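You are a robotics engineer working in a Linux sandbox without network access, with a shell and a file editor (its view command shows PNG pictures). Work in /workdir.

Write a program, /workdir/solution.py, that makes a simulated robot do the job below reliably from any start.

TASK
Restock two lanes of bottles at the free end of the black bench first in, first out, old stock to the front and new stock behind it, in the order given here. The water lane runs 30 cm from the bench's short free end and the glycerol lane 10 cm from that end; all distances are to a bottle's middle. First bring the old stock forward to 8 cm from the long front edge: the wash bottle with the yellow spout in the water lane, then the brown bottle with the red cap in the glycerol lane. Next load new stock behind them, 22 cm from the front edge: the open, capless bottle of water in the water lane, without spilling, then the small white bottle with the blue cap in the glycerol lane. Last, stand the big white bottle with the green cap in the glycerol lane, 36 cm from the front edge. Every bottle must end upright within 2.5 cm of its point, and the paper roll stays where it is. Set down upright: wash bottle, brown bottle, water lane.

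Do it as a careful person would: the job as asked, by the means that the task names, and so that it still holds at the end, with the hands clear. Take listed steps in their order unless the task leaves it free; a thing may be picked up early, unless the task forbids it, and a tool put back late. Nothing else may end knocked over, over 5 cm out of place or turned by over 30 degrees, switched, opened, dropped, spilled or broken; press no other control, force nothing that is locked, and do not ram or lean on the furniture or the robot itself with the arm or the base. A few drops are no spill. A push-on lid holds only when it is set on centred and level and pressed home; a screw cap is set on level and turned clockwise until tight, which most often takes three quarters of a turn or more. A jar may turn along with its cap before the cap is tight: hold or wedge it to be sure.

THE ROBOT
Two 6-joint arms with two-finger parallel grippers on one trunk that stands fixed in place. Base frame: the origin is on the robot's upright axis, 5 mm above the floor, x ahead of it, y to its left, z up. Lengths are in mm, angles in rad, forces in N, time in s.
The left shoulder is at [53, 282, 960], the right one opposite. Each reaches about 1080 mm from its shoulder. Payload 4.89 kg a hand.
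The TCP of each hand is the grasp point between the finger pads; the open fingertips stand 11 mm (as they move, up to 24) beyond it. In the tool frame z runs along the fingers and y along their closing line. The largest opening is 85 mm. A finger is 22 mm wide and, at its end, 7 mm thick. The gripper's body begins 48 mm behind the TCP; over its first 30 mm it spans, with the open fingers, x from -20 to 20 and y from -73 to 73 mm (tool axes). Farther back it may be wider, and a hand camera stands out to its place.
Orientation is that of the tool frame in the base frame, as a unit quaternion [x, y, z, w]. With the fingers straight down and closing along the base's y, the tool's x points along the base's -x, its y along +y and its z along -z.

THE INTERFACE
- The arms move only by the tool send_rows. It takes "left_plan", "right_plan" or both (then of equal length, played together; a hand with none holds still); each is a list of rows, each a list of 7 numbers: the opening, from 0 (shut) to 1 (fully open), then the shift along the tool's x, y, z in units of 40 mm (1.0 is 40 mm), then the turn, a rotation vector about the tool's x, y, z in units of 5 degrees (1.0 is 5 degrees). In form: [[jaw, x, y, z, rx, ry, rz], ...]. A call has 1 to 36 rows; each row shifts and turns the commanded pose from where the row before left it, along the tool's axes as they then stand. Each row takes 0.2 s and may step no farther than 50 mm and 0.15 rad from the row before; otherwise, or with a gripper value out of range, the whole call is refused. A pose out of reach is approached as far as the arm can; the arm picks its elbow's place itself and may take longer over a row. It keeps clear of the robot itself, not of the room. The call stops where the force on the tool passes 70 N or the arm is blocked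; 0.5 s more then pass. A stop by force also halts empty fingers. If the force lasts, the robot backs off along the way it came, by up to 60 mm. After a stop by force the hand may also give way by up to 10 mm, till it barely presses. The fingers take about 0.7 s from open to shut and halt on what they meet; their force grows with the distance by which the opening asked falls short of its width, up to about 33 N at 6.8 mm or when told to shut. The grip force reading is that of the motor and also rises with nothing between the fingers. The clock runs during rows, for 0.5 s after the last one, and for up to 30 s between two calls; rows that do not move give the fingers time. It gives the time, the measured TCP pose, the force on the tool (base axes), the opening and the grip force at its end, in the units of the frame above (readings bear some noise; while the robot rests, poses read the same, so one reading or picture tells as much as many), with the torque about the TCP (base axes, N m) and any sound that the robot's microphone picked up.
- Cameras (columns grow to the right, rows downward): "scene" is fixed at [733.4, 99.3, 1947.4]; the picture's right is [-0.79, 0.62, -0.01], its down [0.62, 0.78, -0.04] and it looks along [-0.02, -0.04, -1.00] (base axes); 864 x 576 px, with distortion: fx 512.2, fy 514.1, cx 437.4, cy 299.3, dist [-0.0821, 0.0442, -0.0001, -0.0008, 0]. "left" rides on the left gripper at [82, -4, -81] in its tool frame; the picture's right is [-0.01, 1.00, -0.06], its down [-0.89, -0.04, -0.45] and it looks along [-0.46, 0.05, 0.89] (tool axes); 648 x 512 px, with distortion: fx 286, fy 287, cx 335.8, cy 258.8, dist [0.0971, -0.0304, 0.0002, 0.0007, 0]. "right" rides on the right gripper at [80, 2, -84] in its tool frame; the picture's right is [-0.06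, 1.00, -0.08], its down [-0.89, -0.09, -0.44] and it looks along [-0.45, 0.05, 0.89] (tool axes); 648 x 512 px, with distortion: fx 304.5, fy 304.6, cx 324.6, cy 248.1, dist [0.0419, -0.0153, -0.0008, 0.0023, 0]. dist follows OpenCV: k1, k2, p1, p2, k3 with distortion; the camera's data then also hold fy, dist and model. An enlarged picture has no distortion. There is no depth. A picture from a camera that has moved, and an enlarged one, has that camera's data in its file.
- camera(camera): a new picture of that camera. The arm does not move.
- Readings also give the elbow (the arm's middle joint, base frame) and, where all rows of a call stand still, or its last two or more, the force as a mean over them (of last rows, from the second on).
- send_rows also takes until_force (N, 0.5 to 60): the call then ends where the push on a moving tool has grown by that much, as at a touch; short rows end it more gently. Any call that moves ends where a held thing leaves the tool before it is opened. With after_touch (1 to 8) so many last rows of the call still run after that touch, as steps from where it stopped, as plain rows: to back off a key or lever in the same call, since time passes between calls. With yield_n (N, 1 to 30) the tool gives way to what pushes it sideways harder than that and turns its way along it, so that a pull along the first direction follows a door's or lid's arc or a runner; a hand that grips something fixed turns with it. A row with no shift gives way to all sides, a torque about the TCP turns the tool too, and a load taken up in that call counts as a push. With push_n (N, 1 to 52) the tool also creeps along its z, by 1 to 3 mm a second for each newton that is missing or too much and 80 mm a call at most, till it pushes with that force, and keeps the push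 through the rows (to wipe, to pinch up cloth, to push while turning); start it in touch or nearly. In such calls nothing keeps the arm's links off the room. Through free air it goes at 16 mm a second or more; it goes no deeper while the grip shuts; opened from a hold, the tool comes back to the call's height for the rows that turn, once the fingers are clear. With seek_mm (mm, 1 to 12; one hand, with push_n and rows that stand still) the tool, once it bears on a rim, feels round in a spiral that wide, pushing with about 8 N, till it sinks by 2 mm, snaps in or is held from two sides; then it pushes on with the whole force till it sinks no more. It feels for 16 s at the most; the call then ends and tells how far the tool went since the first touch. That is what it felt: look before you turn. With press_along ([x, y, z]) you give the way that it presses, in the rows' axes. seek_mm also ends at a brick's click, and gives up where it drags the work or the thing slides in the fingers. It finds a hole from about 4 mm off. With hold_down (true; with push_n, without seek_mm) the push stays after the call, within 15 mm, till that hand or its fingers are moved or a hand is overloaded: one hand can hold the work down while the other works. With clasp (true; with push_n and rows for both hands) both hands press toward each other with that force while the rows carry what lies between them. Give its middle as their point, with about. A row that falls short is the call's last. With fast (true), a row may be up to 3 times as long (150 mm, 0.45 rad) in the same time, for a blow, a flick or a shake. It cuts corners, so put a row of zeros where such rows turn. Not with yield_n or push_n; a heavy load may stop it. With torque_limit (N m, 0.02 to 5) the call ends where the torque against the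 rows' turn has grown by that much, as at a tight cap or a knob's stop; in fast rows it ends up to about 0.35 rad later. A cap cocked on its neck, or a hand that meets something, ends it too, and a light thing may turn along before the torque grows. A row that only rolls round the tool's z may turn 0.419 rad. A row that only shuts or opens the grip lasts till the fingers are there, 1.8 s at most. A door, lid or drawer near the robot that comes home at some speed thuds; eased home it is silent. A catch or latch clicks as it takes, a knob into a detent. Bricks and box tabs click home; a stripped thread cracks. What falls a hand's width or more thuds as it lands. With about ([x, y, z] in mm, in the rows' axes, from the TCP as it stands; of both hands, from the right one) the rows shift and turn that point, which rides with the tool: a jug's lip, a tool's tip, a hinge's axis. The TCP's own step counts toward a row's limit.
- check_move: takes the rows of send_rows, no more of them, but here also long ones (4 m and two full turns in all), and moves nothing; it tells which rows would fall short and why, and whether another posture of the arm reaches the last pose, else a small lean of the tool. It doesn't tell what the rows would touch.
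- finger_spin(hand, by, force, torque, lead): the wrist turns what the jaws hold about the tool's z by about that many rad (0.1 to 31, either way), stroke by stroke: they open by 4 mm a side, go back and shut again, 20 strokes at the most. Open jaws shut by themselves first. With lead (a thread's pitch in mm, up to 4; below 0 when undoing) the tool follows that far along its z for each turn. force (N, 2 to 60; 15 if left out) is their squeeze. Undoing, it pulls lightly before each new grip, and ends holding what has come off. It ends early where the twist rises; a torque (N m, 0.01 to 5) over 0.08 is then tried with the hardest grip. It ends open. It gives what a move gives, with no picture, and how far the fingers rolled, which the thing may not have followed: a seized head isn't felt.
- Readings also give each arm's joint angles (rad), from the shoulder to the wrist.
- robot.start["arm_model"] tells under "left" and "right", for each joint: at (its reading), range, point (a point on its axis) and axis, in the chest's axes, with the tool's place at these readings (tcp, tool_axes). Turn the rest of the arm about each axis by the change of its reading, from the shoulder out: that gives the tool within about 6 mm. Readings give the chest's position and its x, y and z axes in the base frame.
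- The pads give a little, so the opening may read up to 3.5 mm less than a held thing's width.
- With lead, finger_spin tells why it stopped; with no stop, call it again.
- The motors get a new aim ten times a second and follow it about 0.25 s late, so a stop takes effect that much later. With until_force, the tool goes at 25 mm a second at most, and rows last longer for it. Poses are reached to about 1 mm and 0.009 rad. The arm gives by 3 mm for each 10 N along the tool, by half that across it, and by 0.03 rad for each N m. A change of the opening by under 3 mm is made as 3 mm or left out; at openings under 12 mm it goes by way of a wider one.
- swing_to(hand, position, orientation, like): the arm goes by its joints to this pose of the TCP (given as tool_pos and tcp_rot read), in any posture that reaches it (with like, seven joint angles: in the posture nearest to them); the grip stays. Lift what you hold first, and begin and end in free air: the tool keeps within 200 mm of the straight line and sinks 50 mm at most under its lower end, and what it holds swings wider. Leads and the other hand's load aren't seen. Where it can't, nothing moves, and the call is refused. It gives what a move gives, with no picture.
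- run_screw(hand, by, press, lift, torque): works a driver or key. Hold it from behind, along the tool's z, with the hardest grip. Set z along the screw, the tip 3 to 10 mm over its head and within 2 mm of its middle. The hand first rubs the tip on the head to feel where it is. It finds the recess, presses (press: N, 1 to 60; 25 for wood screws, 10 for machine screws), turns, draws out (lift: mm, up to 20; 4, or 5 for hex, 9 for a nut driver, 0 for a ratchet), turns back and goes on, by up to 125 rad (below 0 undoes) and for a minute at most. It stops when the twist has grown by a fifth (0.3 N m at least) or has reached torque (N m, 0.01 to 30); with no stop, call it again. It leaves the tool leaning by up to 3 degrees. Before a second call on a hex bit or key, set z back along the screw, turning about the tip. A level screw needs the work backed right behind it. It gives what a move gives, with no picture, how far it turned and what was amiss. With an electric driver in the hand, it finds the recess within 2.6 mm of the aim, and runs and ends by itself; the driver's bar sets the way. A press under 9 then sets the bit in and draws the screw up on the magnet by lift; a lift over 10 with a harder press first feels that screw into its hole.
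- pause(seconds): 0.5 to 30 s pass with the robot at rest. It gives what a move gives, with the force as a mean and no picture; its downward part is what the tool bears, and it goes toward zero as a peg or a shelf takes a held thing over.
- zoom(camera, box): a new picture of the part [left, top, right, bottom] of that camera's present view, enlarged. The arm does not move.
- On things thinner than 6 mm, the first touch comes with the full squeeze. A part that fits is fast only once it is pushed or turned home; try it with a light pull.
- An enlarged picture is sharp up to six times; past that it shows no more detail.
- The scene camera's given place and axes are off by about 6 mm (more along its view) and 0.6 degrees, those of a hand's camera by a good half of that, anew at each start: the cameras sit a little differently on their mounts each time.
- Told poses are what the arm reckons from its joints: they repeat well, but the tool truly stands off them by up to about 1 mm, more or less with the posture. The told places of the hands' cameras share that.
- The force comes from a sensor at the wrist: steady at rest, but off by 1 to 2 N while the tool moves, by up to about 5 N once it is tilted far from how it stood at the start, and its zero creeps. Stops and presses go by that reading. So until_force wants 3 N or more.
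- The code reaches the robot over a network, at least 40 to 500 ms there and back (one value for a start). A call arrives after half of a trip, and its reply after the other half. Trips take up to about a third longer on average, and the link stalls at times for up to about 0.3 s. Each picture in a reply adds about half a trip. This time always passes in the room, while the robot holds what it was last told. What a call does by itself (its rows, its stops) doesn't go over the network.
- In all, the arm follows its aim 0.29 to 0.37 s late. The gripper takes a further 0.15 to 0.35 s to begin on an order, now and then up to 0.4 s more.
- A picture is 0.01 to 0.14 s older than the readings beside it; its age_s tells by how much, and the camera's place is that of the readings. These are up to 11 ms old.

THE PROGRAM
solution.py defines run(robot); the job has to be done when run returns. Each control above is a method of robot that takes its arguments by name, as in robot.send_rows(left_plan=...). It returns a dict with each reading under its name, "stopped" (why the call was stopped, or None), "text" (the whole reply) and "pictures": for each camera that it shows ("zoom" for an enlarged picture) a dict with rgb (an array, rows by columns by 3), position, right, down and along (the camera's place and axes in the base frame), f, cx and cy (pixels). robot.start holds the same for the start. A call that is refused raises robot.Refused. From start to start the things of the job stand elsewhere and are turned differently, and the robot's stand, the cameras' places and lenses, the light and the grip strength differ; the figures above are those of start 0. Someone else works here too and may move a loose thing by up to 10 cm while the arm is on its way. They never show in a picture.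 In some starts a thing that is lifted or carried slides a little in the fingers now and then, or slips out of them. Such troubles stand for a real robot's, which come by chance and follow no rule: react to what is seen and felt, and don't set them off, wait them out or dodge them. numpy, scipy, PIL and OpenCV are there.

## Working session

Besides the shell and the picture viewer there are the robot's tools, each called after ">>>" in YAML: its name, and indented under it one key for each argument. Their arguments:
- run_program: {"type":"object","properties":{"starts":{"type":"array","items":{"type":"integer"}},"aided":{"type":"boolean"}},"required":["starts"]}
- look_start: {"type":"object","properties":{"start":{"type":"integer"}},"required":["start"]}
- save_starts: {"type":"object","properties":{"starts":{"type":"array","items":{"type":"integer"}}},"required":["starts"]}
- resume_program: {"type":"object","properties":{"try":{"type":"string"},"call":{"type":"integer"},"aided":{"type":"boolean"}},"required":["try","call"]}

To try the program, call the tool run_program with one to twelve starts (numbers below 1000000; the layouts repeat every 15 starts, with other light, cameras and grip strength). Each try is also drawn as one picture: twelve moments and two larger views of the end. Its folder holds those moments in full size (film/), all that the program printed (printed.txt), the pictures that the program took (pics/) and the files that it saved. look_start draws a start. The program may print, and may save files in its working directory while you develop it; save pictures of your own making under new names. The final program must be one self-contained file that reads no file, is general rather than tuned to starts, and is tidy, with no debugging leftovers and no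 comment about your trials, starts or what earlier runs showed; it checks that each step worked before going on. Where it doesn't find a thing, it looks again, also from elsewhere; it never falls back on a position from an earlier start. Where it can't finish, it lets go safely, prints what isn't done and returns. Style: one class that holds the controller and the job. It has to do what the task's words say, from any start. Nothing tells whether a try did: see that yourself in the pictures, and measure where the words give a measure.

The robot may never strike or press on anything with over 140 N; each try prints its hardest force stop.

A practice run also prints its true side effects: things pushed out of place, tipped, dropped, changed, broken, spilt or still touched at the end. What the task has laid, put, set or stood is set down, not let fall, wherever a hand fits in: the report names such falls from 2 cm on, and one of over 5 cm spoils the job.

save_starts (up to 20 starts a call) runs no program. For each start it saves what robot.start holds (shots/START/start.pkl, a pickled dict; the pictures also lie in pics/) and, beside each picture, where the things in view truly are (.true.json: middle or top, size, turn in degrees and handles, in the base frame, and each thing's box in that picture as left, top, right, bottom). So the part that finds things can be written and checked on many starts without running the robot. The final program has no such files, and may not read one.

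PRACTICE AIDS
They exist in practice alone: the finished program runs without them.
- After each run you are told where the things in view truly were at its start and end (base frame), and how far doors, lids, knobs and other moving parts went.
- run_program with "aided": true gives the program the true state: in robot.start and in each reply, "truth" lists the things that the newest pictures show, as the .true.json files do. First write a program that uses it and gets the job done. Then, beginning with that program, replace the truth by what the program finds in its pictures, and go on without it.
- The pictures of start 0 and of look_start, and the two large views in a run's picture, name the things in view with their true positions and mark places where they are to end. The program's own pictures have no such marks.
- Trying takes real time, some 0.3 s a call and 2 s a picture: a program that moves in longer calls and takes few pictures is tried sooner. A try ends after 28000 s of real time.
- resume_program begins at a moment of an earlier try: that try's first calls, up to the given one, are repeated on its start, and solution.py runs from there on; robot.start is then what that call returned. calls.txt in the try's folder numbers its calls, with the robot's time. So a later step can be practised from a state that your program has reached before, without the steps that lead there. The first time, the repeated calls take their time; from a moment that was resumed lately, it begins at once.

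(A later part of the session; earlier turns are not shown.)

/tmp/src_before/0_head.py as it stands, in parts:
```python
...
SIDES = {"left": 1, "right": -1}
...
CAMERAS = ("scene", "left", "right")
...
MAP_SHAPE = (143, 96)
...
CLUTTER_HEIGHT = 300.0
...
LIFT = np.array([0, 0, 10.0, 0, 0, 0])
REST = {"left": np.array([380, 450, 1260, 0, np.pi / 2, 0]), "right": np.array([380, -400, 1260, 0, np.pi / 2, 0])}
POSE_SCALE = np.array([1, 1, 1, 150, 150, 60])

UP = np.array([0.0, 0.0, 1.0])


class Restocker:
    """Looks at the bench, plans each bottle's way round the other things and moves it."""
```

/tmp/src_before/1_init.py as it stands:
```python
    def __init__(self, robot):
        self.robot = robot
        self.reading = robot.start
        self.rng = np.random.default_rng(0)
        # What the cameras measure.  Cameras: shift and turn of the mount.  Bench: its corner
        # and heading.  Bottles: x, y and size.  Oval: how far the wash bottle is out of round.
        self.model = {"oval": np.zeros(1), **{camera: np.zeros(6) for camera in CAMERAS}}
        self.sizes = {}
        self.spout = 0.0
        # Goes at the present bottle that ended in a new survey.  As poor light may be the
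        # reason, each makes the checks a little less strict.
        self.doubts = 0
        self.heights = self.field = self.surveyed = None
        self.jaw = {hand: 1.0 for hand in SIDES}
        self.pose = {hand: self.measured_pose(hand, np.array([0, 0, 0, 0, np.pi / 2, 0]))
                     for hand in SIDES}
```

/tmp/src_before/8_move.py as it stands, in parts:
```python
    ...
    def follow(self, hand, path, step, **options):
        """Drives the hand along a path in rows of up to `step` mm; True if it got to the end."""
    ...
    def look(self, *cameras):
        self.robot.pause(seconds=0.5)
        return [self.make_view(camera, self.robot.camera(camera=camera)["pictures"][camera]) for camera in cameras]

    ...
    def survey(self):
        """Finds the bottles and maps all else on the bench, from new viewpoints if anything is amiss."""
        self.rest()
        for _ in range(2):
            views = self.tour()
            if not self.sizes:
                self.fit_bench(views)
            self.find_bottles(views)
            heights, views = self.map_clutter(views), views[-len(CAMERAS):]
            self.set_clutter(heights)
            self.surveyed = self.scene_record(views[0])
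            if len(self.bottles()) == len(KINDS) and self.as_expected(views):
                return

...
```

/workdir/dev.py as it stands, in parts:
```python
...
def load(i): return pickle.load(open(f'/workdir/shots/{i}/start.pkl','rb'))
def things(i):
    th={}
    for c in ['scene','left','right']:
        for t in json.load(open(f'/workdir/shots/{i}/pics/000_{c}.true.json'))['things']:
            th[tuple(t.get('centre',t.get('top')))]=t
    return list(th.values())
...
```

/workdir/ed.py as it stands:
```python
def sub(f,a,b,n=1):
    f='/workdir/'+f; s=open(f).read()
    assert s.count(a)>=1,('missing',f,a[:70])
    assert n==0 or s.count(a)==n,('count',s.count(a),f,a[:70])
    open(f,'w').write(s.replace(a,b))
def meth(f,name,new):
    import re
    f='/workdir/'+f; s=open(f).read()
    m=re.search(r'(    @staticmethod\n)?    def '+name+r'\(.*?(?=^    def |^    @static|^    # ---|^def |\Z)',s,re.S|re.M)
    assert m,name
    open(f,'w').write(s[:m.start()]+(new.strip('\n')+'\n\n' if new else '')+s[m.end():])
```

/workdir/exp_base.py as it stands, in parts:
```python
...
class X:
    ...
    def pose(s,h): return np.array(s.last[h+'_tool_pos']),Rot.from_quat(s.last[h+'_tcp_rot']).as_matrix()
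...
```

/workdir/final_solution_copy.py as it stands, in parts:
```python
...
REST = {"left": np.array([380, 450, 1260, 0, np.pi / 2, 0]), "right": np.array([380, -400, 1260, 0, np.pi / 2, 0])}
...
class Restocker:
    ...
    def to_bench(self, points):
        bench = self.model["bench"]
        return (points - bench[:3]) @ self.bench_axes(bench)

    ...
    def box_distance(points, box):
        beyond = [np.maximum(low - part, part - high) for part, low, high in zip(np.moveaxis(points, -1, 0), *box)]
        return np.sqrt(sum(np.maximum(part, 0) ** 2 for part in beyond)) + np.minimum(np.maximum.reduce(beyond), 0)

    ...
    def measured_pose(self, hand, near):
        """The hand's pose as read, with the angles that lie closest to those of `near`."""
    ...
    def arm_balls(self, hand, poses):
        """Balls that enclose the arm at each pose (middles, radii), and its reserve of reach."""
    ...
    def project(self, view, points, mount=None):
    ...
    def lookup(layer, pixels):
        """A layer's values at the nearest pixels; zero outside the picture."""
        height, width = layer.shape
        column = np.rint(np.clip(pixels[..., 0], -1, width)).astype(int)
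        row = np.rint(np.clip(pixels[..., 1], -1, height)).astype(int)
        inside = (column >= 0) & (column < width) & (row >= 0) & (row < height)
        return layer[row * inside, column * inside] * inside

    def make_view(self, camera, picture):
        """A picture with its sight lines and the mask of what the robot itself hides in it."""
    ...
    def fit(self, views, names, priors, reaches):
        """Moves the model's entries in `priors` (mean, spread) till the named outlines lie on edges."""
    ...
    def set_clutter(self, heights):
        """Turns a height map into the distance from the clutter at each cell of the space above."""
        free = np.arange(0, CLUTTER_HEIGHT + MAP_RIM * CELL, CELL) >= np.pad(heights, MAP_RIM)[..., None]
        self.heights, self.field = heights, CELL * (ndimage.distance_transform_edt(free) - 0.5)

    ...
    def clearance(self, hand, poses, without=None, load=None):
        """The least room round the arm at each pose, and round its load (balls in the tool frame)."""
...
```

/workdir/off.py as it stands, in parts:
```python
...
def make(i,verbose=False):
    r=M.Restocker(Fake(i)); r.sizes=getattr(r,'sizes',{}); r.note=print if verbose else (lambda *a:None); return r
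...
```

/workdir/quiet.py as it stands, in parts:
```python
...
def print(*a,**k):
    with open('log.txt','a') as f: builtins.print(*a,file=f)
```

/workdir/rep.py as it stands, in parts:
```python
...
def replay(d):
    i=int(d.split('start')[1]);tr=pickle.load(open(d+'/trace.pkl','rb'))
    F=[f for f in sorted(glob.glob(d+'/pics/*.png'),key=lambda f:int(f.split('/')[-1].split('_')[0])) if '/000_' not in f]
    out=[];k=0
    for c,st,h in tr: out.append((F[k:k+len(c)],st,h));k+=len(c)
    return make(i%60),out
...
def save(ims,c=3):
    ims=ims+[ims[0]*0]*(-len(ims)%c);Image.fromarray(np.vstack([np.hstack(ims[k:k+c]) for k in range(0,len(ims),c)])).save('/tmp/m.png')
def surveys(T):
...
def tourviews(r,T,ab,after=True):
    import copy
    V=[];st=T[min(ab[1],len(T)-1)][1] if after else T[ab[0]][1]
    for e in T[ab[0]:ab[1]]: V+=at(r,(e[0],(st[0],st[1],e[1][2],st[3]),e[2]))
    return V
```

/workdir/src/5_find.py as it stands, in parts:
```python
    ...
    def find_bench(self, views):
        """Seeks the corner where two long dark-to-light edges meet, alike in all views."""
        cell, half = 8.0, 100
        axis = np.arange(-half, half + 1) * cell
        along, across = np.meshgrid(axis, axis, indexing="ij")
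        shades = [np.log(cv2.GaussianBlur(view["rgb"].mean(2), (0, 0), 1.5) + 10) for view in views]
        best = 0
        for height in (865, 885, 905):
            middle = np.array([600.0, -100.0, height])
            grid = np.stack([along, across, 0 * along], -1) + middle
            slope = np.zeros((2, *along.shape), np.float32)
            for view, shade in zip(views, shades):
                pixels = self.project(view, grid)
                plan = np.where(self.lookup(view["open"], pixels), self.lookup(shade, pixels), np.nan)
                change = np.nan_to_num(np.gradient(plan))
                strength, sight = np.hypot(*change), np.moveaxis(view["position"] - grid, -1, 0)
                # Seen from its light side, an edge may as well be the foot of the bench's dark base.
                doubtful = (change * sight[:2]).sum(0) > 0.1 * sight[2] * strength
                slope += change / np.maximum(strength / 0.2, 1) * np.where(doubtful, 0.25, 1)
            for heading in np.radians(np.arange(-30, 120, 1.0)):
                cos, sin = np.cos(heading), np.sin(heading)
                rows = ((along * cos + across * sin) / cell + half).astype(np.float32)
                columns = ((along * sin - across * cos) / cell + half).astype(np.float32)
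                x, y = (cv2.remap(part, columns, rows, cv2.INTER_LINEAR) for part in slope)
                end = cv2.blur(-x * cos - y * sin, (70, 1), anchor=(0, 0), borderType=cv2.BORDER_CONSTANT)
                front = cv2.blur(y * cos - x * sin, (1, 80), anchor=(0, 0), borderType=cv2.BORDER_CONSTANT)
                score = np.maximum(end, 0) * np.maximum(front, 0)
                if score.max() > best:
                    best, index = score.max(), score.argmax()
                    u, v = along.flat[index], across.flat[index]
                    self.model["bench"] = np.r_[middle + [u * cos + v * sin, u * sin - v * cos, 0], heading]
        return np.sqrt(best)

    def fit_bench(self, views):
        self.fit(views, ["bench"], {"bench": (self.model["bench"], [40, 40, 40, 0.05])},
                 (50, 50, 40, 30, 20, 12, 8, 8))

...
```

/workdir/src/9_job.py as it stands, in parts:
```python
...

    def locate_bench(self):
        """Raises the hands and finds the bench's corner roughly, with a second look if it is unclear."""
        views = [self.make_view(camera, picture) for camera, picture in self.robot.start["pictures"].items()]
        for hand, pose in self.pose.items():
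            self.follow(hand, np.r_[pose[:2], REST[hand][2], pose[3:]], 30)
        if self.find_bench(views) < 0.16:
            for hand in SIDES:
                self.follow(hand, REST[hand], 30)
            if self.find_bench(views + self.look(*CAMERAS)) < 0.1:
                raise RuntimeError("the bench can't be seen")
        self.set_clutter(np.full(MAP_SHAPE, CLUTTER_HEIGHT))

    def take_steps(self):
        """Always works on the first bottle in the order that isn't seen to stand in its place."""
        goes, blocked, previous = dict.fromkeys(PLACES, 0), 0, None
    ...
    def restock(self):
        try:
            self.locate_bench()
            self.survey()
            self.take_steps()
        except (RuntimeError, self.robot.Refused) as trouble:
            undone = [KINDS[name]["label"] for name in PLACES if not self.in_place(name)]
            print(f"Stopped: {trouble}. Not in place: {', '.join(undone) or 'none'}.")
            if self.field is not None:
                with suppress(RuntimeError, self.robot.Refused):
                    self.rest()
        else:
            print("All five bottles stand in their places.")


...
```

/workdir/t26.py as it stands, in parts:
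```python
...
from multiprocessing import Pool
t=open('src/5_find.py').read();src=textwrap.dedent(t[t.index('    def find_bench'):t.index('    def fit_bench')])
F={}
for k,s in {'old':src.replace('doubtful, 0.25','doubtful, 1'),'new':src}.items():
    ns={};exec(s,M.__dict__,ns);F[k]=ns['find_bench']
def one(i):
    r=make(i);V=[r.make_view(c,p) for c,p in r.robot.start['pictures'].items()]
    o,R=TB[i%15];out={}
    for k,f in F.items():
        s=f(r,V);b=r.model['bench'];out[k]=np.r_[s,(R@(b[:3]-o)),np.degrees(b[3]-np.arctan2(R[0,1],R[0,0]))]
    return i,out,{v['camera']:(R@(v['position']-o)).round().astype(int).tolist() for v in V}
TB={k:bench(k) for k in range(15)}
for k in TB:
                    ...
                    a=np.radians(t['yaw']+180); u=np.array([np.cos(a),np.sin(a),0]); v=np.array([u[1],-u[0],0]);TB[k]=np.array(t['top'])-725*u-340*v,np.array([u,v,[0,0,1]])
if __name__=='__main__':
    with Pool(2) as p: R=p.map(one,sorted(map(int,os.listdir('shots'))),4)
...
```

```bash
cd /workdir && python3 - <<'EOF'
s=open('t26.py').read()
a=s.index('TB={k:bench');b=s.index("if __name__")
s=s[:a]+'''G=[(473,46,693,-127,875),(369,-346,387,-626,886),(462,-60,658,-260,879),(470,-86,664,-288,875),(448,-103,637,-309,888),(502,-6,713,-189,883),(443,-90,634,-295,876),(494,-127,676,-340,875),(441,-19,661,-192,886),(470,-77,678,-264,881),(493,6,693,-190,888),(434,-108,608,-328,880),(445,-96,639,-297,883),(437,-33,629,-237,885),(503,-4,718,-184,878)]
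TB={}
for k,g in enumerate(G):
    v=np.array([g[2]-g[0],g[3]-g[1],0.]);v/=np.linalg.norm(v);u=np.array([-v[1],v[0],0]);TB[k]=np.array([g[0],g[1],g[4]])-100*u-80*v,np.array([u,v,[0,0,1]])
'''+s[b:]
open('t26.py','w').write(s)
EOF
time OMP_NUM_THREADS=1 OPENBLAS_NUM_THREADS=1 python3 t26.py
```

```text
old score pct [0.16 0.19 0.22 0.25 0.29 0.32]
   1 1 [  0.16  -2.    -8.81 -21.    -1.68] {'scene': [489, -363, 880], 'right': [115, 296, 371], 'left': [51, -195, 313]}
   5022 12 [   0.17   -4.89 -125.74  -18.      1.02] {'scene': [467, 215, 1157], 'right': [-70, 274, 419], 'left': [474, -506, 438]}
new score pct [0.1  0.15 0.17 0.19 0.22 0.25]
   1 1 [ 0.1   3.16  3.26 -1.    0.32] {'scene': [489, -363, 880], 'right': [115, 296, 371], 'left': [51, -195, 313]}
   19 4 [  0.15 -19.39   6.43 -23.     0.46] {'scene': [498, 203, 1000], 'right': [-172, 209, 340], 'left': [280, -86, 352]}
   32 2 [  0.14 -11.9   -4.19 -14.    -0.42] {'scene': [411, 93, 1004], 'right': [-145, 302, 359], 'left': [311, -70, 342]}
   59 14 [ 0.14  0.9  -0.1   7.   -0.06] {'scene': [147, -335, 1143], 'right': [-123, 172, 343], 'left': [445, -496, 427]}
   5022 12 [ 0.15 13.66 17.95 22.    1.02] {'scene': [467, 215, 1157], 'right': [-70, 274, 419], 'left': [474, -506, 438]}
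   7007 2 [  0.16 -11.9   -4.19   6.    -0.42] {'scene': [452, 79, 1006], 'right': [-82, 273, 389], 'left': [263, -96, 397]}
   7028 8 [ 0.17 17.69 17.41 -1.    1.18] {'scene': [655, 203, 1450], 'right': [-88, 199, 393], 'left': [520, -426, 337]}
   7067 2 [  0.17 -19.1    2.31 -14.     1.58] {'scene': [467, 154, 1017], 'right': [-136, 250, 342], 'left': [166, -95, 383]}
   7070 5 [ 0.17 -2.57  7.51  2.   -0.06] {'scene': [164, -331, 1110], 'right': [-34, 136, 365], 'left': [436, -502, 440]}
   7084 4 [  0.14  -8.24  -5.54 -23.    -0.54] {'scene': [251, 23, 1364], 'right': [-72, 276, 357], 'left': [267, -66, 332]}
   7098 3 [  0.16  -5.33   1.34 -10.    -0.84] {'scene': [448, 100, 1016], 'right': [-105, 223, 359], 'left': [161, -104, 347]}
real	1m8.410s
user	2m10.169s
sys	0m2.047s
```

```bash
cd /workdir && cat > t27.py <<'EOF'
from t26 import *
src2=src.replace("            if score.max() > best:","""            o,R=self.TB;X=middle[0]+along*cos+across*sin-o[0];Y=middle[1]+along*sin-across*cos-o[1]
            ok=(np.hypot(X,Y)<60)&(abs(heading-np.arctan2(R[0,1],R[0,0]))<0.1);self.good=max(self.good,(score*ok).max());self.bad=max(self.bad,(score*~ok).max())
            if score.max() > best:""")
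assert src2!=src
F={}
for th,w in ((0.1,1),(0.1,.25),(0.3,.25),(0.5,.25),(0.5,0.1),(0.65,.25)):
    ns={};exec(src2.replace('doubtful, 0.25',f'doubtful, {w}').replace('> 0.1 * sight',f'> {th} * sight'),M.__dict__,ns);F[th,w]=ns['find_bench']
def two(i):
    r=make(i);V=[r.make_view(c,p) for c,p in r.robot.start['pictures'].items()];r.TB=o,R=TB[i%15];out={}
    for k,f in F.items():
        r.good=r.bad=0;f(r,V);out[k]=(i,r.good**.5,r.bad**.5,(r.bad/r.good)**.5,np.linalg.norm((r.model['bench'][:3]-o)[:2]))
    return out
with Pool(2) as p: R=p.map(two,sorted(map(int,os.listdir('shots'))),4)
for k in F:
    A=np.array([o[k] for o in R]);w=A[np.argsort(-A[:,3])[:5]]
    print(k,'good',np.sort(A[:,1])[:4],'bad max',A[:,2].max().round(2),'err',A[:,4].max().round(),'worst',[(int(a[0]),float(a[3].round(2))) for a in w])
EOF
time OMP_NUM_THREADS=1 OPENBLAS_NUM_THREADS=1 python3 t27.py
```

```text
(0.1, 1) good [0.15 0.16 0.19 0.19] bad max 0.25 err 126.0 worst [(5022, 1.07), (7101, 0.9), (7028, 0.82), (7084, 0.81), (7082, 0.77)]
(0.1, 0.25) good [0.1  0.14 0.14 0.14] bad max 0.21 err 26.0 worst [(1, 0.95), (7101, 0.85), (5022, 0.84), (7082, 0.84), (7114, 0.84)]
(0.3, 0.25) good [0.11 0.15 0.17 0.18] bad max 0.23 err 25.0 worst [(5022, 0.94), (7101, 0.88), (1, 0.87), (7028, 0.84), (46, 0.76)]
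(0.5, 0.25) good [0.15 0.15 0.17 0.18] bad max 0.23 err 25.0 worst [(5022, 0.95), (7101, 0.89), (7028, 0.86), (7082, 0.74), (7084, 0.73)]
(0.5, 0.1) good [0.15 0.15 0.17 0.18] bad max 0.23 err 25.0 worst [(5022, 0.95), (7101, 0.89), (7028, 0.85), (7082, 0.73), (7026, 0.72)]
(0.65, 0.25) good [0.15 0.17 0.17 0.18] bad max 0.24 err 25.0 worst [(5022, 0.95), (7101, 0.9), (7028, 0.86), (7084, 0.77), (7082, 0.76)]
real	5m1.198s
user	9m35.944s
sys	0m5.872s
```

```bash
cd /workdir && cat > t28.py <<'EOF'
from t26 import *
S=sorted(map(int,os.listdir('shots')));P={h:[] for h in M.SIDES};C=[]
LOOK={'left':np.array([480,250,1260,0,np.pi/2,0]),'right':np.array([480,-200,1260,0,np.pi/2,0])}
r=make(0);r.set_clutter(np.full(M.MAP_SHAPE,M.CLUTTER_HEIGHT))
def setb(k):
    o,R=TB[k];r.model['bench']=np.r_[o,np.arctan2(R[0,1],R[0,0])]
for i in S:
    s=load(i);setb(i%15);c=[]
    for h in M.SIDES: P[h].append(s[h+'_tool_pos']);r.pose[h]=np.r_[s[h+'_tool_pos'][:2],1260,0,np.pi/2,0]
    for h in M.SIDES:
        cl=r.clearance(h,np.linspace(r.pose[h],LOOK[h],20));c+=[cl[0],cl.min()];r.pose[h]=LOOK[h]
    C.append([i,*c])
for h in P: print(h,np.min(P[h],0),np.max(P[h],0))
print('gap',np.min(np.array(P['left'])[:,1]-np.array(P['right'])[:,1]))
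C=np.array(C);print(C[np.argsort(C[:,1:].min(1))[:8]].round())
for k in range(15):
    setb(k);r.pose=dict(M.REST);a=[r.clearance(h,M.REST[h][None])[0] for h in M.SIDES];r.pose=dict(LOOK);b=[r.clearance(h,LOOK[h][None])[0] for h in M.SIDES]
    fx=lambda h,p:min((r.box_distance(r.to_bench(r.arm_balls(h,p)[0]),bx)-r.arm_balls(h,p)[1]).min() for bx in M.FIXTURES)
    print(k,r.model['bench'].round(2),np.round(a),np.round(b),'fixt',round(fx('right',M.REST['right'])),round(fx('right',LOOK['right'])),'cams',*[r.to_bench(LOOK[h][:3]-[82,0,0])[:2].round() for h in M.SIDES])
EOF
python3 t28.py
```

```text
left [ 362.   -76.1 1116.8] [ 621.4  634.7 1243.8]
right [ 328.5 -597.4 1128.2] [ 618.9  -98.4 1248.5]
gap 310.0
[[   2.   52.   52.   -3.   -3.]
 [  49.   52.   52.    5.    5.]
 [7113.   52.   52.    6.    6.]
 [7044.   52.   52.   17.   17.]
 [7009.   52.   52.   17.   17.]
 [  56.   52.   52.   18.   18.]
 [  54.   53.   52.   23.   23.]
 [7123.   53.   52.   28.   28.]]
0 [348.3   16.84 875.     0.9 ] [52. 69.] [52. 71.] fixt 99 110 cams [ 214. -105.] [-140.  173.]
1 [ 264.07 -272.58  886.      0.06] [90. 54.] [99. 53.] fixt 162 273 cams [ 167. -513.] [138. -64.]
2 [334.58 -72.86 879.     0.78] [52. 69.] [52. 69.] fixt 115 130 cams [ 271. -186.] [-44. 135.]
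3 [342.46 -97.57 875.     0.77] [52. 80.] [52. 74.] fixt 131 145 cams [ 281. -212.] [-31. 112.]
4 [ 320.23 -111.66  888.      0.74] [52. 73.] [52. 61.] fixt 131 146 cams [ 302. -214.] [ -2. 118.]
5 [376.04 -29.13 883.     0.86] [52. 86.] [52. 69.] fixt 133 144 cams [ 225. -166.] [-115.  129.]
6 [315.3  -99.64 876.     0.75] [53. 68.] [52. 68.] fixt 115 130 cams [ 299. -199.] [ -8. 130.]
7 [ 366.   -131.14  875.      0.71] [52. 94.] [53. 74.] fixt 157 173 cams [ 272. -269.] [-20.  73.]
8 [316.3  -48.16 886.     0.9 ] [52. 76.] [53. 63.] fixt 118 128 cams [ 285. -120.] [-69. 158.]
9 [343.65 -97.88 881.     0.84] [52. 96.] [52. 68.] fixt 147 158 cams [ 295. -192.] [-40. 109.]
10 [365.87  -9.43 888.     0.8 ] [53. 62.] [55. 63.] fixt 107 122 cams [ 208. -159.] [-114.  156.]
11 [ 305.94 -107.29  880.      0.67] [53. 58.] [52. 57.] fixt 108 127 cams [ 294. -223.] [ 15. 130.]
12 [ 317.49 -107.88  883.      0.77] [52. 75.] [52. 65.] fixt 127 142 cams [ 306. -202.] [ -6. 122.]
13 [309.35 -43.28 885.     0.76] [52. 54.] [53. 54.] fixt 88 105 cams [ 266. -153.] [-43. 175.]
14 [377.47 -29.32 878.     0.87] [52. 92.] [52. 75.] fixt 136 146 cams [ 227. -164.] [-118.  125.]
```

```bash
cd /workdir && cat > t29.py <<'EOF'
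from t26 import *
r=make(0)
for i in (2,49,7113,7044,7009,56,54):
    s=load(i);o,R=TB[i%15];r.model['bench']=np.r_[o,np.arctan2(R[0,1],R[0,0])];out=[]
    p=np.r_[s['right_tool_pos'],0,np.pi/2,0]
    for z in (p[2],1215,1230,1260):
        q=p.copy();q[2]=z;m,rad,_=r.arm_balls('right',q);D=np.array([r.box_distance(r.to_bench(m),b)-rad for b in M.FIXTURES]);out.append((round(D.min()),*map(int,np.unravel_index(D.argmin(),D.shape))))
    print(i,p[:3],r.to_bench(p[:3]).round(),out)
# nearest tall things to the hands at the start
W=[]
for i in sorted(map(int,os.listdir('shots'))):
    s=load(i)
    for h in M.SIDES:
        p=np.array(s[h+'_tool_pos'])
        for t in things(i):
            if 'centre' in t:
                c=np.array(t['centre']);top=c[2]+t['size'][2]/2
                if top>p[2]-40: W.append((round(np.hypot(*(c-p)[:2])),round(top-p[2]),i,h,t['name']))
print(sorted(W)[:6])
EOF
python3 t29.py
```

```text
2 [ 615.3 -393.3 1162.3] [-24. 425. 283.] [(-3, 3, 31), (-3, 3, 31), (-3, 3, 31), (-3, 3, 31)]
49 [ 602.5 -440.6 1164.4] [-14. 433. 276.] [(5, 3, 31), (5, 3, 31), (5, 3, 31), (5, 3, 31)]
7113 [ 598.2 -415.3 1139.7] [-36. 406. 265.] [(6, 3, 31), (6, 3, 31), (6, 3, 31), (6, 3, 31)]
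7044 [ 618.9 -387.6 1134.3] [-31. 398. 253.] [(17, 3, 31), (17, 3, 31), (17, 3, 31), (17, 3, 31)]
7009 [ 546.8 -437.5 1140.2] [-53. 393. 252.] [(17, 3, 31), (17, 3, 31), (17, 3, 31), (17, 3, 31)]
56 [ 576.  -401.6 1147. ] [ 29. 398. 267.] [(18, 3, 14), (18, 3, 14), (18, 3, 14), (18, 3, 14)]
54 [ 571.1 -425.9 1158.9] [-92. 388. 278.] [(23, 3, 25), (23, 3, 25), (23, 3, 25), (23, 3, 25)]
[(320, -14, 7118, 'left', 'glycerol bottle'), (355, -38, 57, 'left', 'wash bottle'), (358, -34, 7032, 'left', 'wash bottle'), (363, -30, 7065, 'left', 'glycerol bottle'), (363, -15, 37, 'right', 'glycerol bottle'), (369, -37, 7062, 'left', 'wash bottle')]
```

```bash
cd /workdir && python3 - <<'EOF'
from ed import *
sub('src/5_find.py',"# Seen from its light side, an edge may as well be the foot of the bench's dark base.","# Seen aslant from its light side, an edge may as well be a dark panel under the top.")
sub('src/5_find.py',"> 0.1 * sight[2] * strength","> 0.5 * sight[2] * strength")
sub('src/0_head.py','''REST = {"left": np.array([380, 450, 1260, 0, np.pi / 2, 0]), "right": np.array([380, -400, 1260, 0, np.pi / 2, 0])}
POSE_SCALE = np.array([1, 1, 1, 150, 150, 60])
''','''POSE_SCALE = np.array([1, 1, 1, 150, 150, 60])

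# Poses high up and near the robot: from where the hands seek the bench, and where they wait.
RAISED = np.array([0, 0, 1260, 0, np.pi / 2, 0])
LOOKOUT = {"left": np.r_[490, 240, RAISED[2:]], "right": np.r_[490, -190, RAISED[2:]]}
REST = {"left": np.r_[380, 450, RAISED[2:]], "right": np.r_[380, -400, RAISED[2:]]}
''')
sub('src/1_init.py','''        self.pose = {hand: self.measured_pose(hand, np.array([0, 0, 0, 0, np.pi / 2, 0]))
                     for hand in SIDES}
''','''        self.pose = {hand: self.measured_pose(hand, RAISED) for hand in SIDES}
''')
meth('src/9_job.py','locate_bench','''
    def locate_bench(self):
        """Raises the hands and finds the bench's corner roughly, looking from more places if it is unclear."""
        views = [self.make_view(camera, picture) for camera, picture in self.robot.start["pictures"].items()]
        for hand, pose in self.pose.items():
            self.follow(hand, np.r_[pose[:2], RAISED[2:]], 30)
        for poses, needed in ((LOOKOUT, 0.3), (REST, 0.12)):
            for hand in SIDES:
                self.follow(hand, poses[hand], 30)
            views += self.look(*CAMERAS)
            if self.find_bench(views) > needed:
                return
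        raise RuntimeError("the bench can't be seen")
''')
sub('src/9_job.py','''            self.locate_bench()
''','''            self.locate_bench()
            self.set_clutter(np.full(MAP_SHAPE, CLUTTER_HEIGHT))
''')
sub('src/8_move.py','''            if not self.sizes:
                self.fit_bench(views)
''','''            if not self.sizes:
                self.measure_bench(views)
''')
meth('src/5_find.py','fit_bench','''
    def measure_bench(self, views):
        """Finds the bench afresh in the views and fits its edges."""
        self.find_bench(views)
        self.fit(views, ["bench"], {"bench": (self.model["bench"], [40, 40, 40, 0.05])},
                 (50, 50, 40, 30, 20, 12, 8, 8))
''')
EOF
sh build.sh; sed -i "s/    def fit_bench/    def measure_bench/" t26.py; cat > t30.py <<'EOF'
from t26 import *
src2=src.replace("            if score.max() > best:","""            o,R=self.TB;X=middle[0]+along*cos+across*sin-o[0];Y=middle[1]+along*sin-across*cos-o[1]
            ok=(np.hypot(X,Y)<60)&(abs(heading-np.arctan2(R[0,1],R[0,0]))<0.1);self.good=max(self.good,(score*ok).max());self.bad=max(self.bad,(score*~ok).max())
            if score.max() > best:""")
ns={};exec(src2,M.__dict__,ns);M.Restocker.find_bench=ns['find_bench']
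def two(d):
    i=int(d.split('start')[1]);r,T=replay(d);V=tourviews(r,T,surveys(T)[0],False);r.TB=o,R=TB[i%15];r.good=r.bad=0;t=time.time()
    r.measure_bench(V);b=r.model['bench']
    return (i,r.good**.5,(r.bad/r.good)**.5,*(R@(b[:3]-o)),np.degrees(b[3]-np.arctan2(R[0,1],R[0,0])),time.time()-t)
with Pool(2) as p: A=np.array(p.map(two,sys.argv[1:],2))
print(len(A));print(A[np.argsort(-A[:,2])[:6]]);print(A.min(0),A.max(0),sep='\n')
EOF
time OMP_NUM_THREADS=1 OPENBLAS_NUM_THREADS=1 python3 t30.py runs/01[45789]_* runs/02[12]_*
```

```text
64
[[   405.        0.85      0.94      2.45      6.4       5.37     -0.4       0.93]
 [   339.        0.72      0.91      3.21      3.08      3.22      0.21      0.89]
 [  1012.        0.85      0.86     -2.31     -0.24      4.03      0.26      0.93]
 [136512.        0.86      0.86      5.63     -3.2      -4.62     -0.17      0.92]
 [   203.        0.82      0.85     -5.18     -2.78     -0.16     -0.11      0.93]
 [   210.        1.01      0.84     -4.89     -8.86     -8.96     -0.3       0.94]]
[ 75.     0.72   0.54  -8.13 -12.97 -10.78  -0.4    0.87]
[147014.        1.44      0.94      7.68      6.4       8.69      0.49      0.98]
real	0m56.687s
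user	1m46.845s
sys	0m2.972s
```

```bash
cd /workdir && cat > t31.py <<'EOF'
from t26 import *
src2=src.replace("            if score.max() > best:","""            o,R=self.TB;X=middle[0]+along*cos+across*sin-o[0];Y=middle[1]+along*sin-across*cos-o[1];dh=heading-np.arctan2(R[0,1],R[0,0])
            ok=(np.hypot(X,Y)<60)&(abs(dh)<0.1)
            for key,sc in (('good',score*ok),('bad',score*~ok)):
                k=sc.argmax()
                if sc.flat[k]>self.H[key][0]: self.H[key]=(sc.flat[k],end.flat[k],front.flat[k],*(R[:2,:2]@[X.flat[k],Y.flat[k]]),np.degrees(dh),height)
            if height==885: self.slope=slope
            if score.max() > best:""")
ns={};exec(src2,M.__dict__,ns);M.Restocker.find_bench=ns['find_bench'];ims=[]
for d in sys.argv[1:]:
    i=int(d.split('start')[-1])
    if 'start' in d: r,T=replay(d);V=tourviews(r,T,surveys(T)[0],False)
    else: r=make(i);V=[r.make_view(c,p) for c,p in r.robot.start['pictures'].items()]
    r.TB=TB[i%15];r.H={'good':(0,),'bad':(0,)};r.find_bench(V);print(d,*[np.array(h) for h in r.H.values()])
    im=np.dstack([np.arctan2(*r.slope)%(2*np.pi)*90/np.pi,r.slope[0]*0+255,np.hypot(*r.slope)/r.H['good'][0]**.5*200]).clip(0,255).astype(np.uint8)
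    ims.append(cv2.resize(cv2.cvtColor(im,cv2.COLOR_HSV2RGB),(402,402)))
save(ims,4)
EOF
python3 t31.py runs/022_start405 runs/021_start339 runs/015_start1012 runs/017_start136512 5022 7101 7028 7082
```

```text
runs/022_start405 [  0.73   1.05   0.69  -1.09   6.28   0.18 885.  ] [  0.64   1.26   0.5   11.83 140.37  -1.82 885.  ]
runs/021_start339 [  0.52   0.73   0.71  -1.24  10.88   0.96 885.  ] [  0.43   0.84   0.51   7.63 250.31  -2.04 885.  ]
runs/015_start1012 [  0.72   0.63   1.14   7.28  -1.38  -0.51 885.  ] [  0.53   0.96   0.56  -1.65 102.54  -0.51 865.  ]
runs/017_start136512 [  0.73   0.91   0.81  12.08  -4.89  -0.98 885.  ] [  0.54   1.     0.54  10.43  91.1   -0.98 885.  ]
5022 [  0.02   0.19   0.12  13.66  17.95   1.02 905.  ] [  0.02   0.33   0.07   0.73 134.58   0.02 865.  ]
7101 [  0.04   0.23   0.16 -11.06  22.23   1.02 905.  ] [  0.03   0.29   0.1    0.03 154.43   0.02 905.  ]
7028 [  0.03   0.24   0.13   1.7   17.74   1.18 865.  ] [  0.02   0.22   0.1   16.34 133.35  -0.82 865.  ]
7082 [  0.09   0.42   0.22   4.04   3.93  -0.42 885.  ] [  0.05   0.45   0.11   3.27 107.93  -0.42 885.  ]
```

View /tmp/m.png

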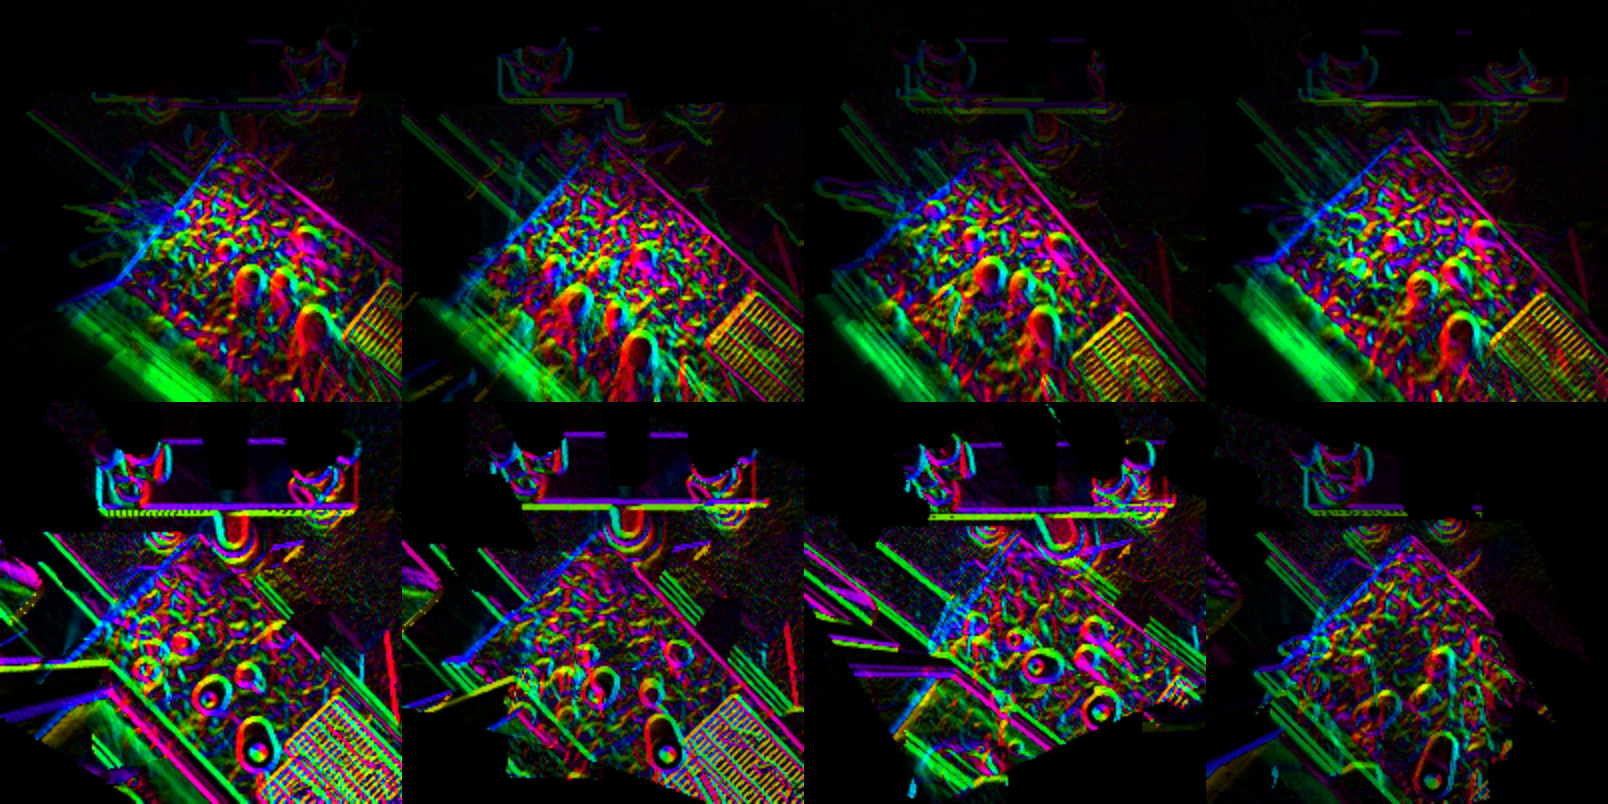

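```bash
cd /workdir && cat > t32.py <<'EOF'
from t26 import *
src2=src.replace("            if score.max() > best:","""            o,R=self.TB;dh=heading-np.arctan2(R[0,1],R[0,0])
            if abs(dh)<0.1:
                X=middle[0]+along*cos+across*sin-o[0];Y=middle[1]+along*sin-across*cos-o[1];ok=np.hypot(X,Y)<60;self.good=max(self.good,(score*ok).max());self.bad=max(self.bad,(score*~ok).max())
            else: self.bad=max(self.bad,score.max())
            if score.max() > best:""")
F={}
for off,clip,sg in eval(sys.argv[1]):
    s=src2.replace('1.5) + 10)',f'1.5) + {off})').replace('strength / 0.2',f'strength / {clip}').replace("        for heading in",f"        slope=ndimage.gaussian_filter(slope,(0,{sg},{sg}))\n        for heading in")
    ns={};exec(s,M.__dict__,ns);F[off,clip,sg]=ns['find_bench']
def two(d):
    i=int(d.split('start')[-1])
    if 'start' in d: r,T=replay(d);V=tourviews(r,T,surveys(T)[0],False)
    else: r=make(i);V=[r.make_view(c,p) for c,p in r.robot.start['pictures'].items()]
    r.TB=o,R=TB[i%15];out={}
    for k,f in F.items():
        r.good=r.bad=0;f(r,V);out[k]=(i*(-1 if 'start' in d else 1),r.good**.5,r.bad**.5,(r.bad/r.good)**.5,np.linalg.norm((r.model['bench'][:3]-o)[:2]))
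    return out
with Pool(2) as p: R=p.map(two,sys.argv[2:],1)
for k in F:
    A=np.array([o[k] for o in R]);w=A[np.argsort(-A[:,3])[:5]]
    print(k,'good',np.sort(A[:,1])[:3],'err',A[:,4].max().round(),'mean',A[:,3].mean().round(2),'worst',[(int(a[0]),float(a[3].round(2))) for a in w])
EOF
time OMP_NUM_THREADS=1 OPENBLAS_NUM_THREADS=1 python3 t32.py "[(o,c,s) for o in (10,50,150) for c in (0.2,0.6) for s in (0,1,2)]" runs/022_start405 runs/021_start339 runs/015_start1012 runs/017_start136512 runs/018_start203 runs/018_start210 runs/022_start406 5022 7101 7028 7082 1 7114 7084 46 7026 59 19 32 7007 7067 7070 7098 16 31 2 3
```

```text
(10, 0.2, 0) good [0.15 0.15 0.17] err 25.0 mean 0.72 worst [(5022, 0.95), (-405, 0.94), (-339, 0.91), (7101, 0.89), (-1012, 0.86)]
(10, 0.2, 1) good [0.11 0.12 0.12] err 248.0 mean 0.8 worst [(-405, 1.08), (-339, 1.06), (7028, 1.03), (5022, 1.03), (-136512, 1.02)]
(10, 0.2, 2) good [0.07 0.08 0.08] err 248.0 mean 0.93 worst [(-405, 1.19), (-136512, 1.18), (-339, 1.16), (7028, 1.16), (7101, 1.14)]
(10, 0.6, 0) good [0.24 0.24 0.29] err 25.0 mean 0.69 worst [(-203, 0.97), (1, 0.91), (-405, 0.9), (5022, 0.89), (-339, 0.89)]
(10, 0.6, 1) good [0.17 0.18 0.19] err 387.0 mean 0.77 worst [(-339, 1.06), (-203, 1.06), (7028, 1.04), (-405, 1.0), (-136512, 0.99)]
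(10, 0.6, 2) good [0.11 0.12 0.13] err 387.0 mean 0.91 worst [(-136512, 1.2), (-339, 1.18), (7028, 1.14), (-203, 1.13), (-405, 1.11)]
(50, 0.2, 0) good [0.12 0.14 0.15] err 25.0 mean 0.65 worst [(-405, 0.86), (7101, 0.84), (-339, 0.84), (7028, 0.82), (5022, 0.8)]
(50, 0.2, 1) good [0.09 0.1  0.11] err 248.0 mean 0.74 worst [(-339, 1.0), (-405, 0.99), (7028, 0.96), (-136512, 0.95), (7101, 0.91)]
(50, 0.2, 2) good [0.06 0.07 0.07] err 248.0 mean 0.89 worst [(-136512, 1.17), (-339, 1.12), (-405, 1.09), (7028, 1.08), (7101, 1.06)]
(50, 0.6, 0) good [0.17 0.18 0.19] err 31.0 mean 0.7 worst [(-203, 0.96), (1, 0.92), (-339, 0.9), (-405, 0.89), (7101, 0.88)]
(50, 0.6, 1) good [0.12 0.13 0.13] err 387.0 mean 0.77 worst [(-339, 1.05), (-203, 1.05), (7028, 1.0), (-136512, 1.0), (1, 0.99)]
(50, 0.6, 2) good [0.08 0.08 0.08] err 370.0 mean 0.9 worst [(-136512, 1.2), (-339, 1.17), (-203, 1.17), (7028, 1.09), (-405, 1.08)]
(150, 0.2, 0) good [0.08 0.1  0.1 ] err 31.0 mean 0.65 worst [(1, 0.85), (-339, 0.84), (-203, 0.84), (-405, 0.82), (-136512, 0.8)]
(150, 0.2, 1) good [0.06 0.07 0.07] err 258.0 mean 0.73 worst [(-339, 1.01), (-136512, 0.96), (1, 0.94), (7028, 0.93), (-203, 0.92)]
(150, 0.2, 2) good [0.04 0.04 0.05] err 370.0 mean 0.87 worst [(-136512, 1.16), (-339, 1.13), (-203, 1.04), (-405, 1.03), (7101, 1.0)]
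(150, 0.6, 0) good [0.1 0.1 0.1] err 31.0 mean 0.69 worst [(1, 0.95), (-203, 0.93), (-339, 0.88), (7026, 0.87), (-405, 0.85)]
(150, 0.6, 1) good [0.07 0.07 0.07] err 443.0 mean 0.76 worst [(-339, 1.03), (-136512, 1.01), (1, 1.01), (-203, 1.0), (7028, 0.97)]
(150, 0.6, 2) good [0.04 0.04 0.05] err 642.0 mean 0.89 worst [(-136512, 1.18), (-339, 1.15), (-203, 1.14), (-405, 1.05), (7101, 1.04)]
real	1m50.373s
user	3m32.081s
sys	0m2.483s
```

```bash
cd /workdir && python3 - <<'EOF'
s=open('t32.py').read()
a=s.index('for off,clip,sg');b=s.index('def two')
s=s[:a]+'''for off,clip,sg,k in eval(sys.argv[1]):
    s=src2.replace('1.5) + 10)',f'1.5) + {off})').replace('strength / 0.2',f'strength / {clip}')
    if sg: s=s.replace("        for heading in",f"        slope-=ndimage.gaussian_filter(slope,(0,{sg},{sg}))\\n        for heading in")
    if k:
        s=s.replace("cv2.blur(-x * cos - y * sin, (70, 1), anchor=(0, 0),",f"cv2.filter2D(-x * cos - y * sin, -1, np.r_[np.full(16,-{k}/16),0,0,np.full(70,1/70)][None], anchor=(18, 0),")
        s=s.replace("cv2.blur(y * cos - x * sin, (1, 80), anchor=(0, 0),",f"cv2.filter2D(y * cos - x * sin, -1, np.r_[np.full(16,-{k}/16),0,0,np.full(70,1/70)][:,None], anchor=(0, 18),")
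    ns={};exec(s,M.__dict__,ns);F[off,clip,sg,k]=ns['find_bench']
'''+s[b:]
open('t32.py','w').write(s)
EOF
time OMP_NUM_THREADS=1 OPENBLAS_NUM_THREADS=1 python3 t32.py "[(50,c,s,k) for c in (0.1,0.2) for s in (0,2,4) for k in (0,0.5,1)]" runs/022_start405 runs/021_start339 runs/015_start1012 runs/017_start136512 runs/018_start203 runs/018_start210 runs/022_start406 5022 7101 7028 7082 1 7114 7084 46 7026 59 19 32 7007 7067 7070 7098 16 31 2 3
```

```text
(50, 0.1, 0, 0) good [0.08 0.08 0.09] err 135.0 mean 0.75 worst [(5022, 1.04), (-339, 0.96), (-405, 0.96), (7101, 0.94), (-136512, 0.91)]
(50, 0.1, 0, 0.5) good [0.08 0.08 0.09] err 598.0 mean 0.84 worst [(-339, 1.38), (5022, 1.28), (-405, 1.22), (-1012, 1.1), (7028, 1.03)]
(50, 0.1, 0, 1) good [0.07 0.08 0.08] err 708.0 mean 1.38 worst [(-339, 2.62), (-405, 2.08), (-1012, 1.94), (-210, 1.79), (-136512, 1.79)]
(50, 0.1, 2, 0) good [0.04 0.04 0.05] err 18.0 mean 0.66 worst [(-339, 0.94), (5022, 0.86), (-203, 0.85), (7028, 0.84), (-210, 0.82)]
(50, 0.1, 2, 0.5) good [0.04 0.05 0.05] err 989.0 mean 0.86 worst [(-339, 1.67), (5022, 1.27), (-405, 1.12), (-406, 1.1), (7028, 1.06)]
(50, 0.1, 2, 1) good [0.04 0.05 0.05] err 1009.0 mean 1.42 worst [(-339, 2.75), (-405, 2.11), (5022, 1.98), (-406, 1.79), (-1012, 1.72)]
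(50, 0.1, 4, 0) good [0.06 0.06 0.07] err 18.0 mean 0.66 worst [(-339, 0.95), (-203, 0.95), (5022, 0.92), (7028, 0.87), (-1012, 0.82)]
(50, 0.1, 4, 0.5) good [0.06 0.06 0.06] err 989.0 mean 0.86 worst [(-339, 1.68), (-405, 1.18), (-1012, 1.15), (7028, 1.14), (-203, 1.07)]
(50, 0.1, 4, 1) good [0.06 0.06 0.07] err 989.0 mean 1.43 worst [(-339, 2.8), (-405, 2.23), (-1012, 1.99), (-136512, 1.96), (-203, 1.92)]
(50, 0.2, 0, 0) good [0.12 0.14 0.15] err 25.0 mean 0.65 worst [(-405, 0.86), (7101, 0.84), (-339, 0.84), (7028, 0.82), (5022, 0.8)]
(50, 0.2, 0, 0.5) good [0.14 0.14 0.15] err 622.0 mean 0.79 worst [(-339, 1.47), (-405, 1.19), (-1012, 1.1), (5022, 1.1), (-210, 0.97)]
(50, 0.2, 0, 1) good [0.14 0.14 0.15] err 901.0 mean 1.33 worst [(-339, 2.81), (-405, 2.18), (-1012, 1.98), (-136512, 1.86), (-210, 1.79)]
(50, 0.2, 2, 0) good [0.07 0.08 0.09] err 25.0 mean 0.58 worst [(7028, 0.83), (-339, 0.79), (-203, 0.77), (7084, 0.74), (-210, 0.72)]
(50, 0.2, 2, 0.5) good [0.08 0.08 0.08] err 989.0 mean 0.8 worst [(5022, 1.34), (-339, 1.27), (-405, 1.21), (7028, 1.04), (-406, 0.96)]
(50, 0.2, 2, 1) good [0.08 0.09 0.09] err 1066.0 mean 1.31 worst [(-339, 2.4), (-405, 2.36), (5022, 1.91), (-1012, 1.66), (-210, 1.66)]
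(50, 0.2, 4, 0) good [0.09 0.11 0.11] err 31.0 mean 0.6 worst [(-203, 0.87), (-339, 0.83), (7028, 0.78), (5022, 0.78), (7084, 0.72)]
(50, 0.2, 4, 0.5) good [0.1  0.11 0.11] err 989.0 mean 0.79 worst [(-339, 1.47), (-405, 1.25), (-1012, 1.1), (5022, 1.09), (-136512, 1.05)]
(50, 0.2, 4, 1) good [0.1  0.12 0.12] err 989.0 mean 1.31 worst [(-339, 2.79), (-405, 2.42), (-1012, 1.95), (-136512, 1.91), (-210, 1.77)]
real	6m8.633s
user	11m37.690s
sys	0m2.504s
```

```bash
cd /workdir && cat > t33.py <<'EOF'
from t26 import *
ims=[];axis=np.arange(-100,101)*8.;a,b=np.meshgrid(axis,axis,indexing='ij');grid=np.stack([a,b,0*a],-1)+[600,-100,885]
for d in sys.argv[1:]:
    i=int(d.split('start')[-1])
    if 'start' in d: r,T=replay(d);V=tourviews(r,T,surveys(T)[0],False)
    else: r=make(i);V=[r.make_view(c,p) for c,p in r.robot.start['pictures'].items()]
    tot=cnt=0
    for v in V:
        p=r.project(v,grid);o=r.lookup(v['open'],p);tot=tot+o*r.lookup(np.log(v['rgb'].mean(2)+50),p);cnt=cnt+o
    g=(np.exp(tot/np.maximum(cnt,1))-50).clip(0,255).astype(np.uint8);im=np.dstack([g]*3);im[cnt==0]=(90,0,0);ims.append(cv2.resize(im,(260,260)))
save(ims,6)
EOF
python3 t33.py runs/022_start405 runs/021_start339 runs/015_start1012 runs/017_start136512 runs/018_start203 runs/022_start406 5022 7101 7028 7082 1 7084
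```

```text
(no output)
```

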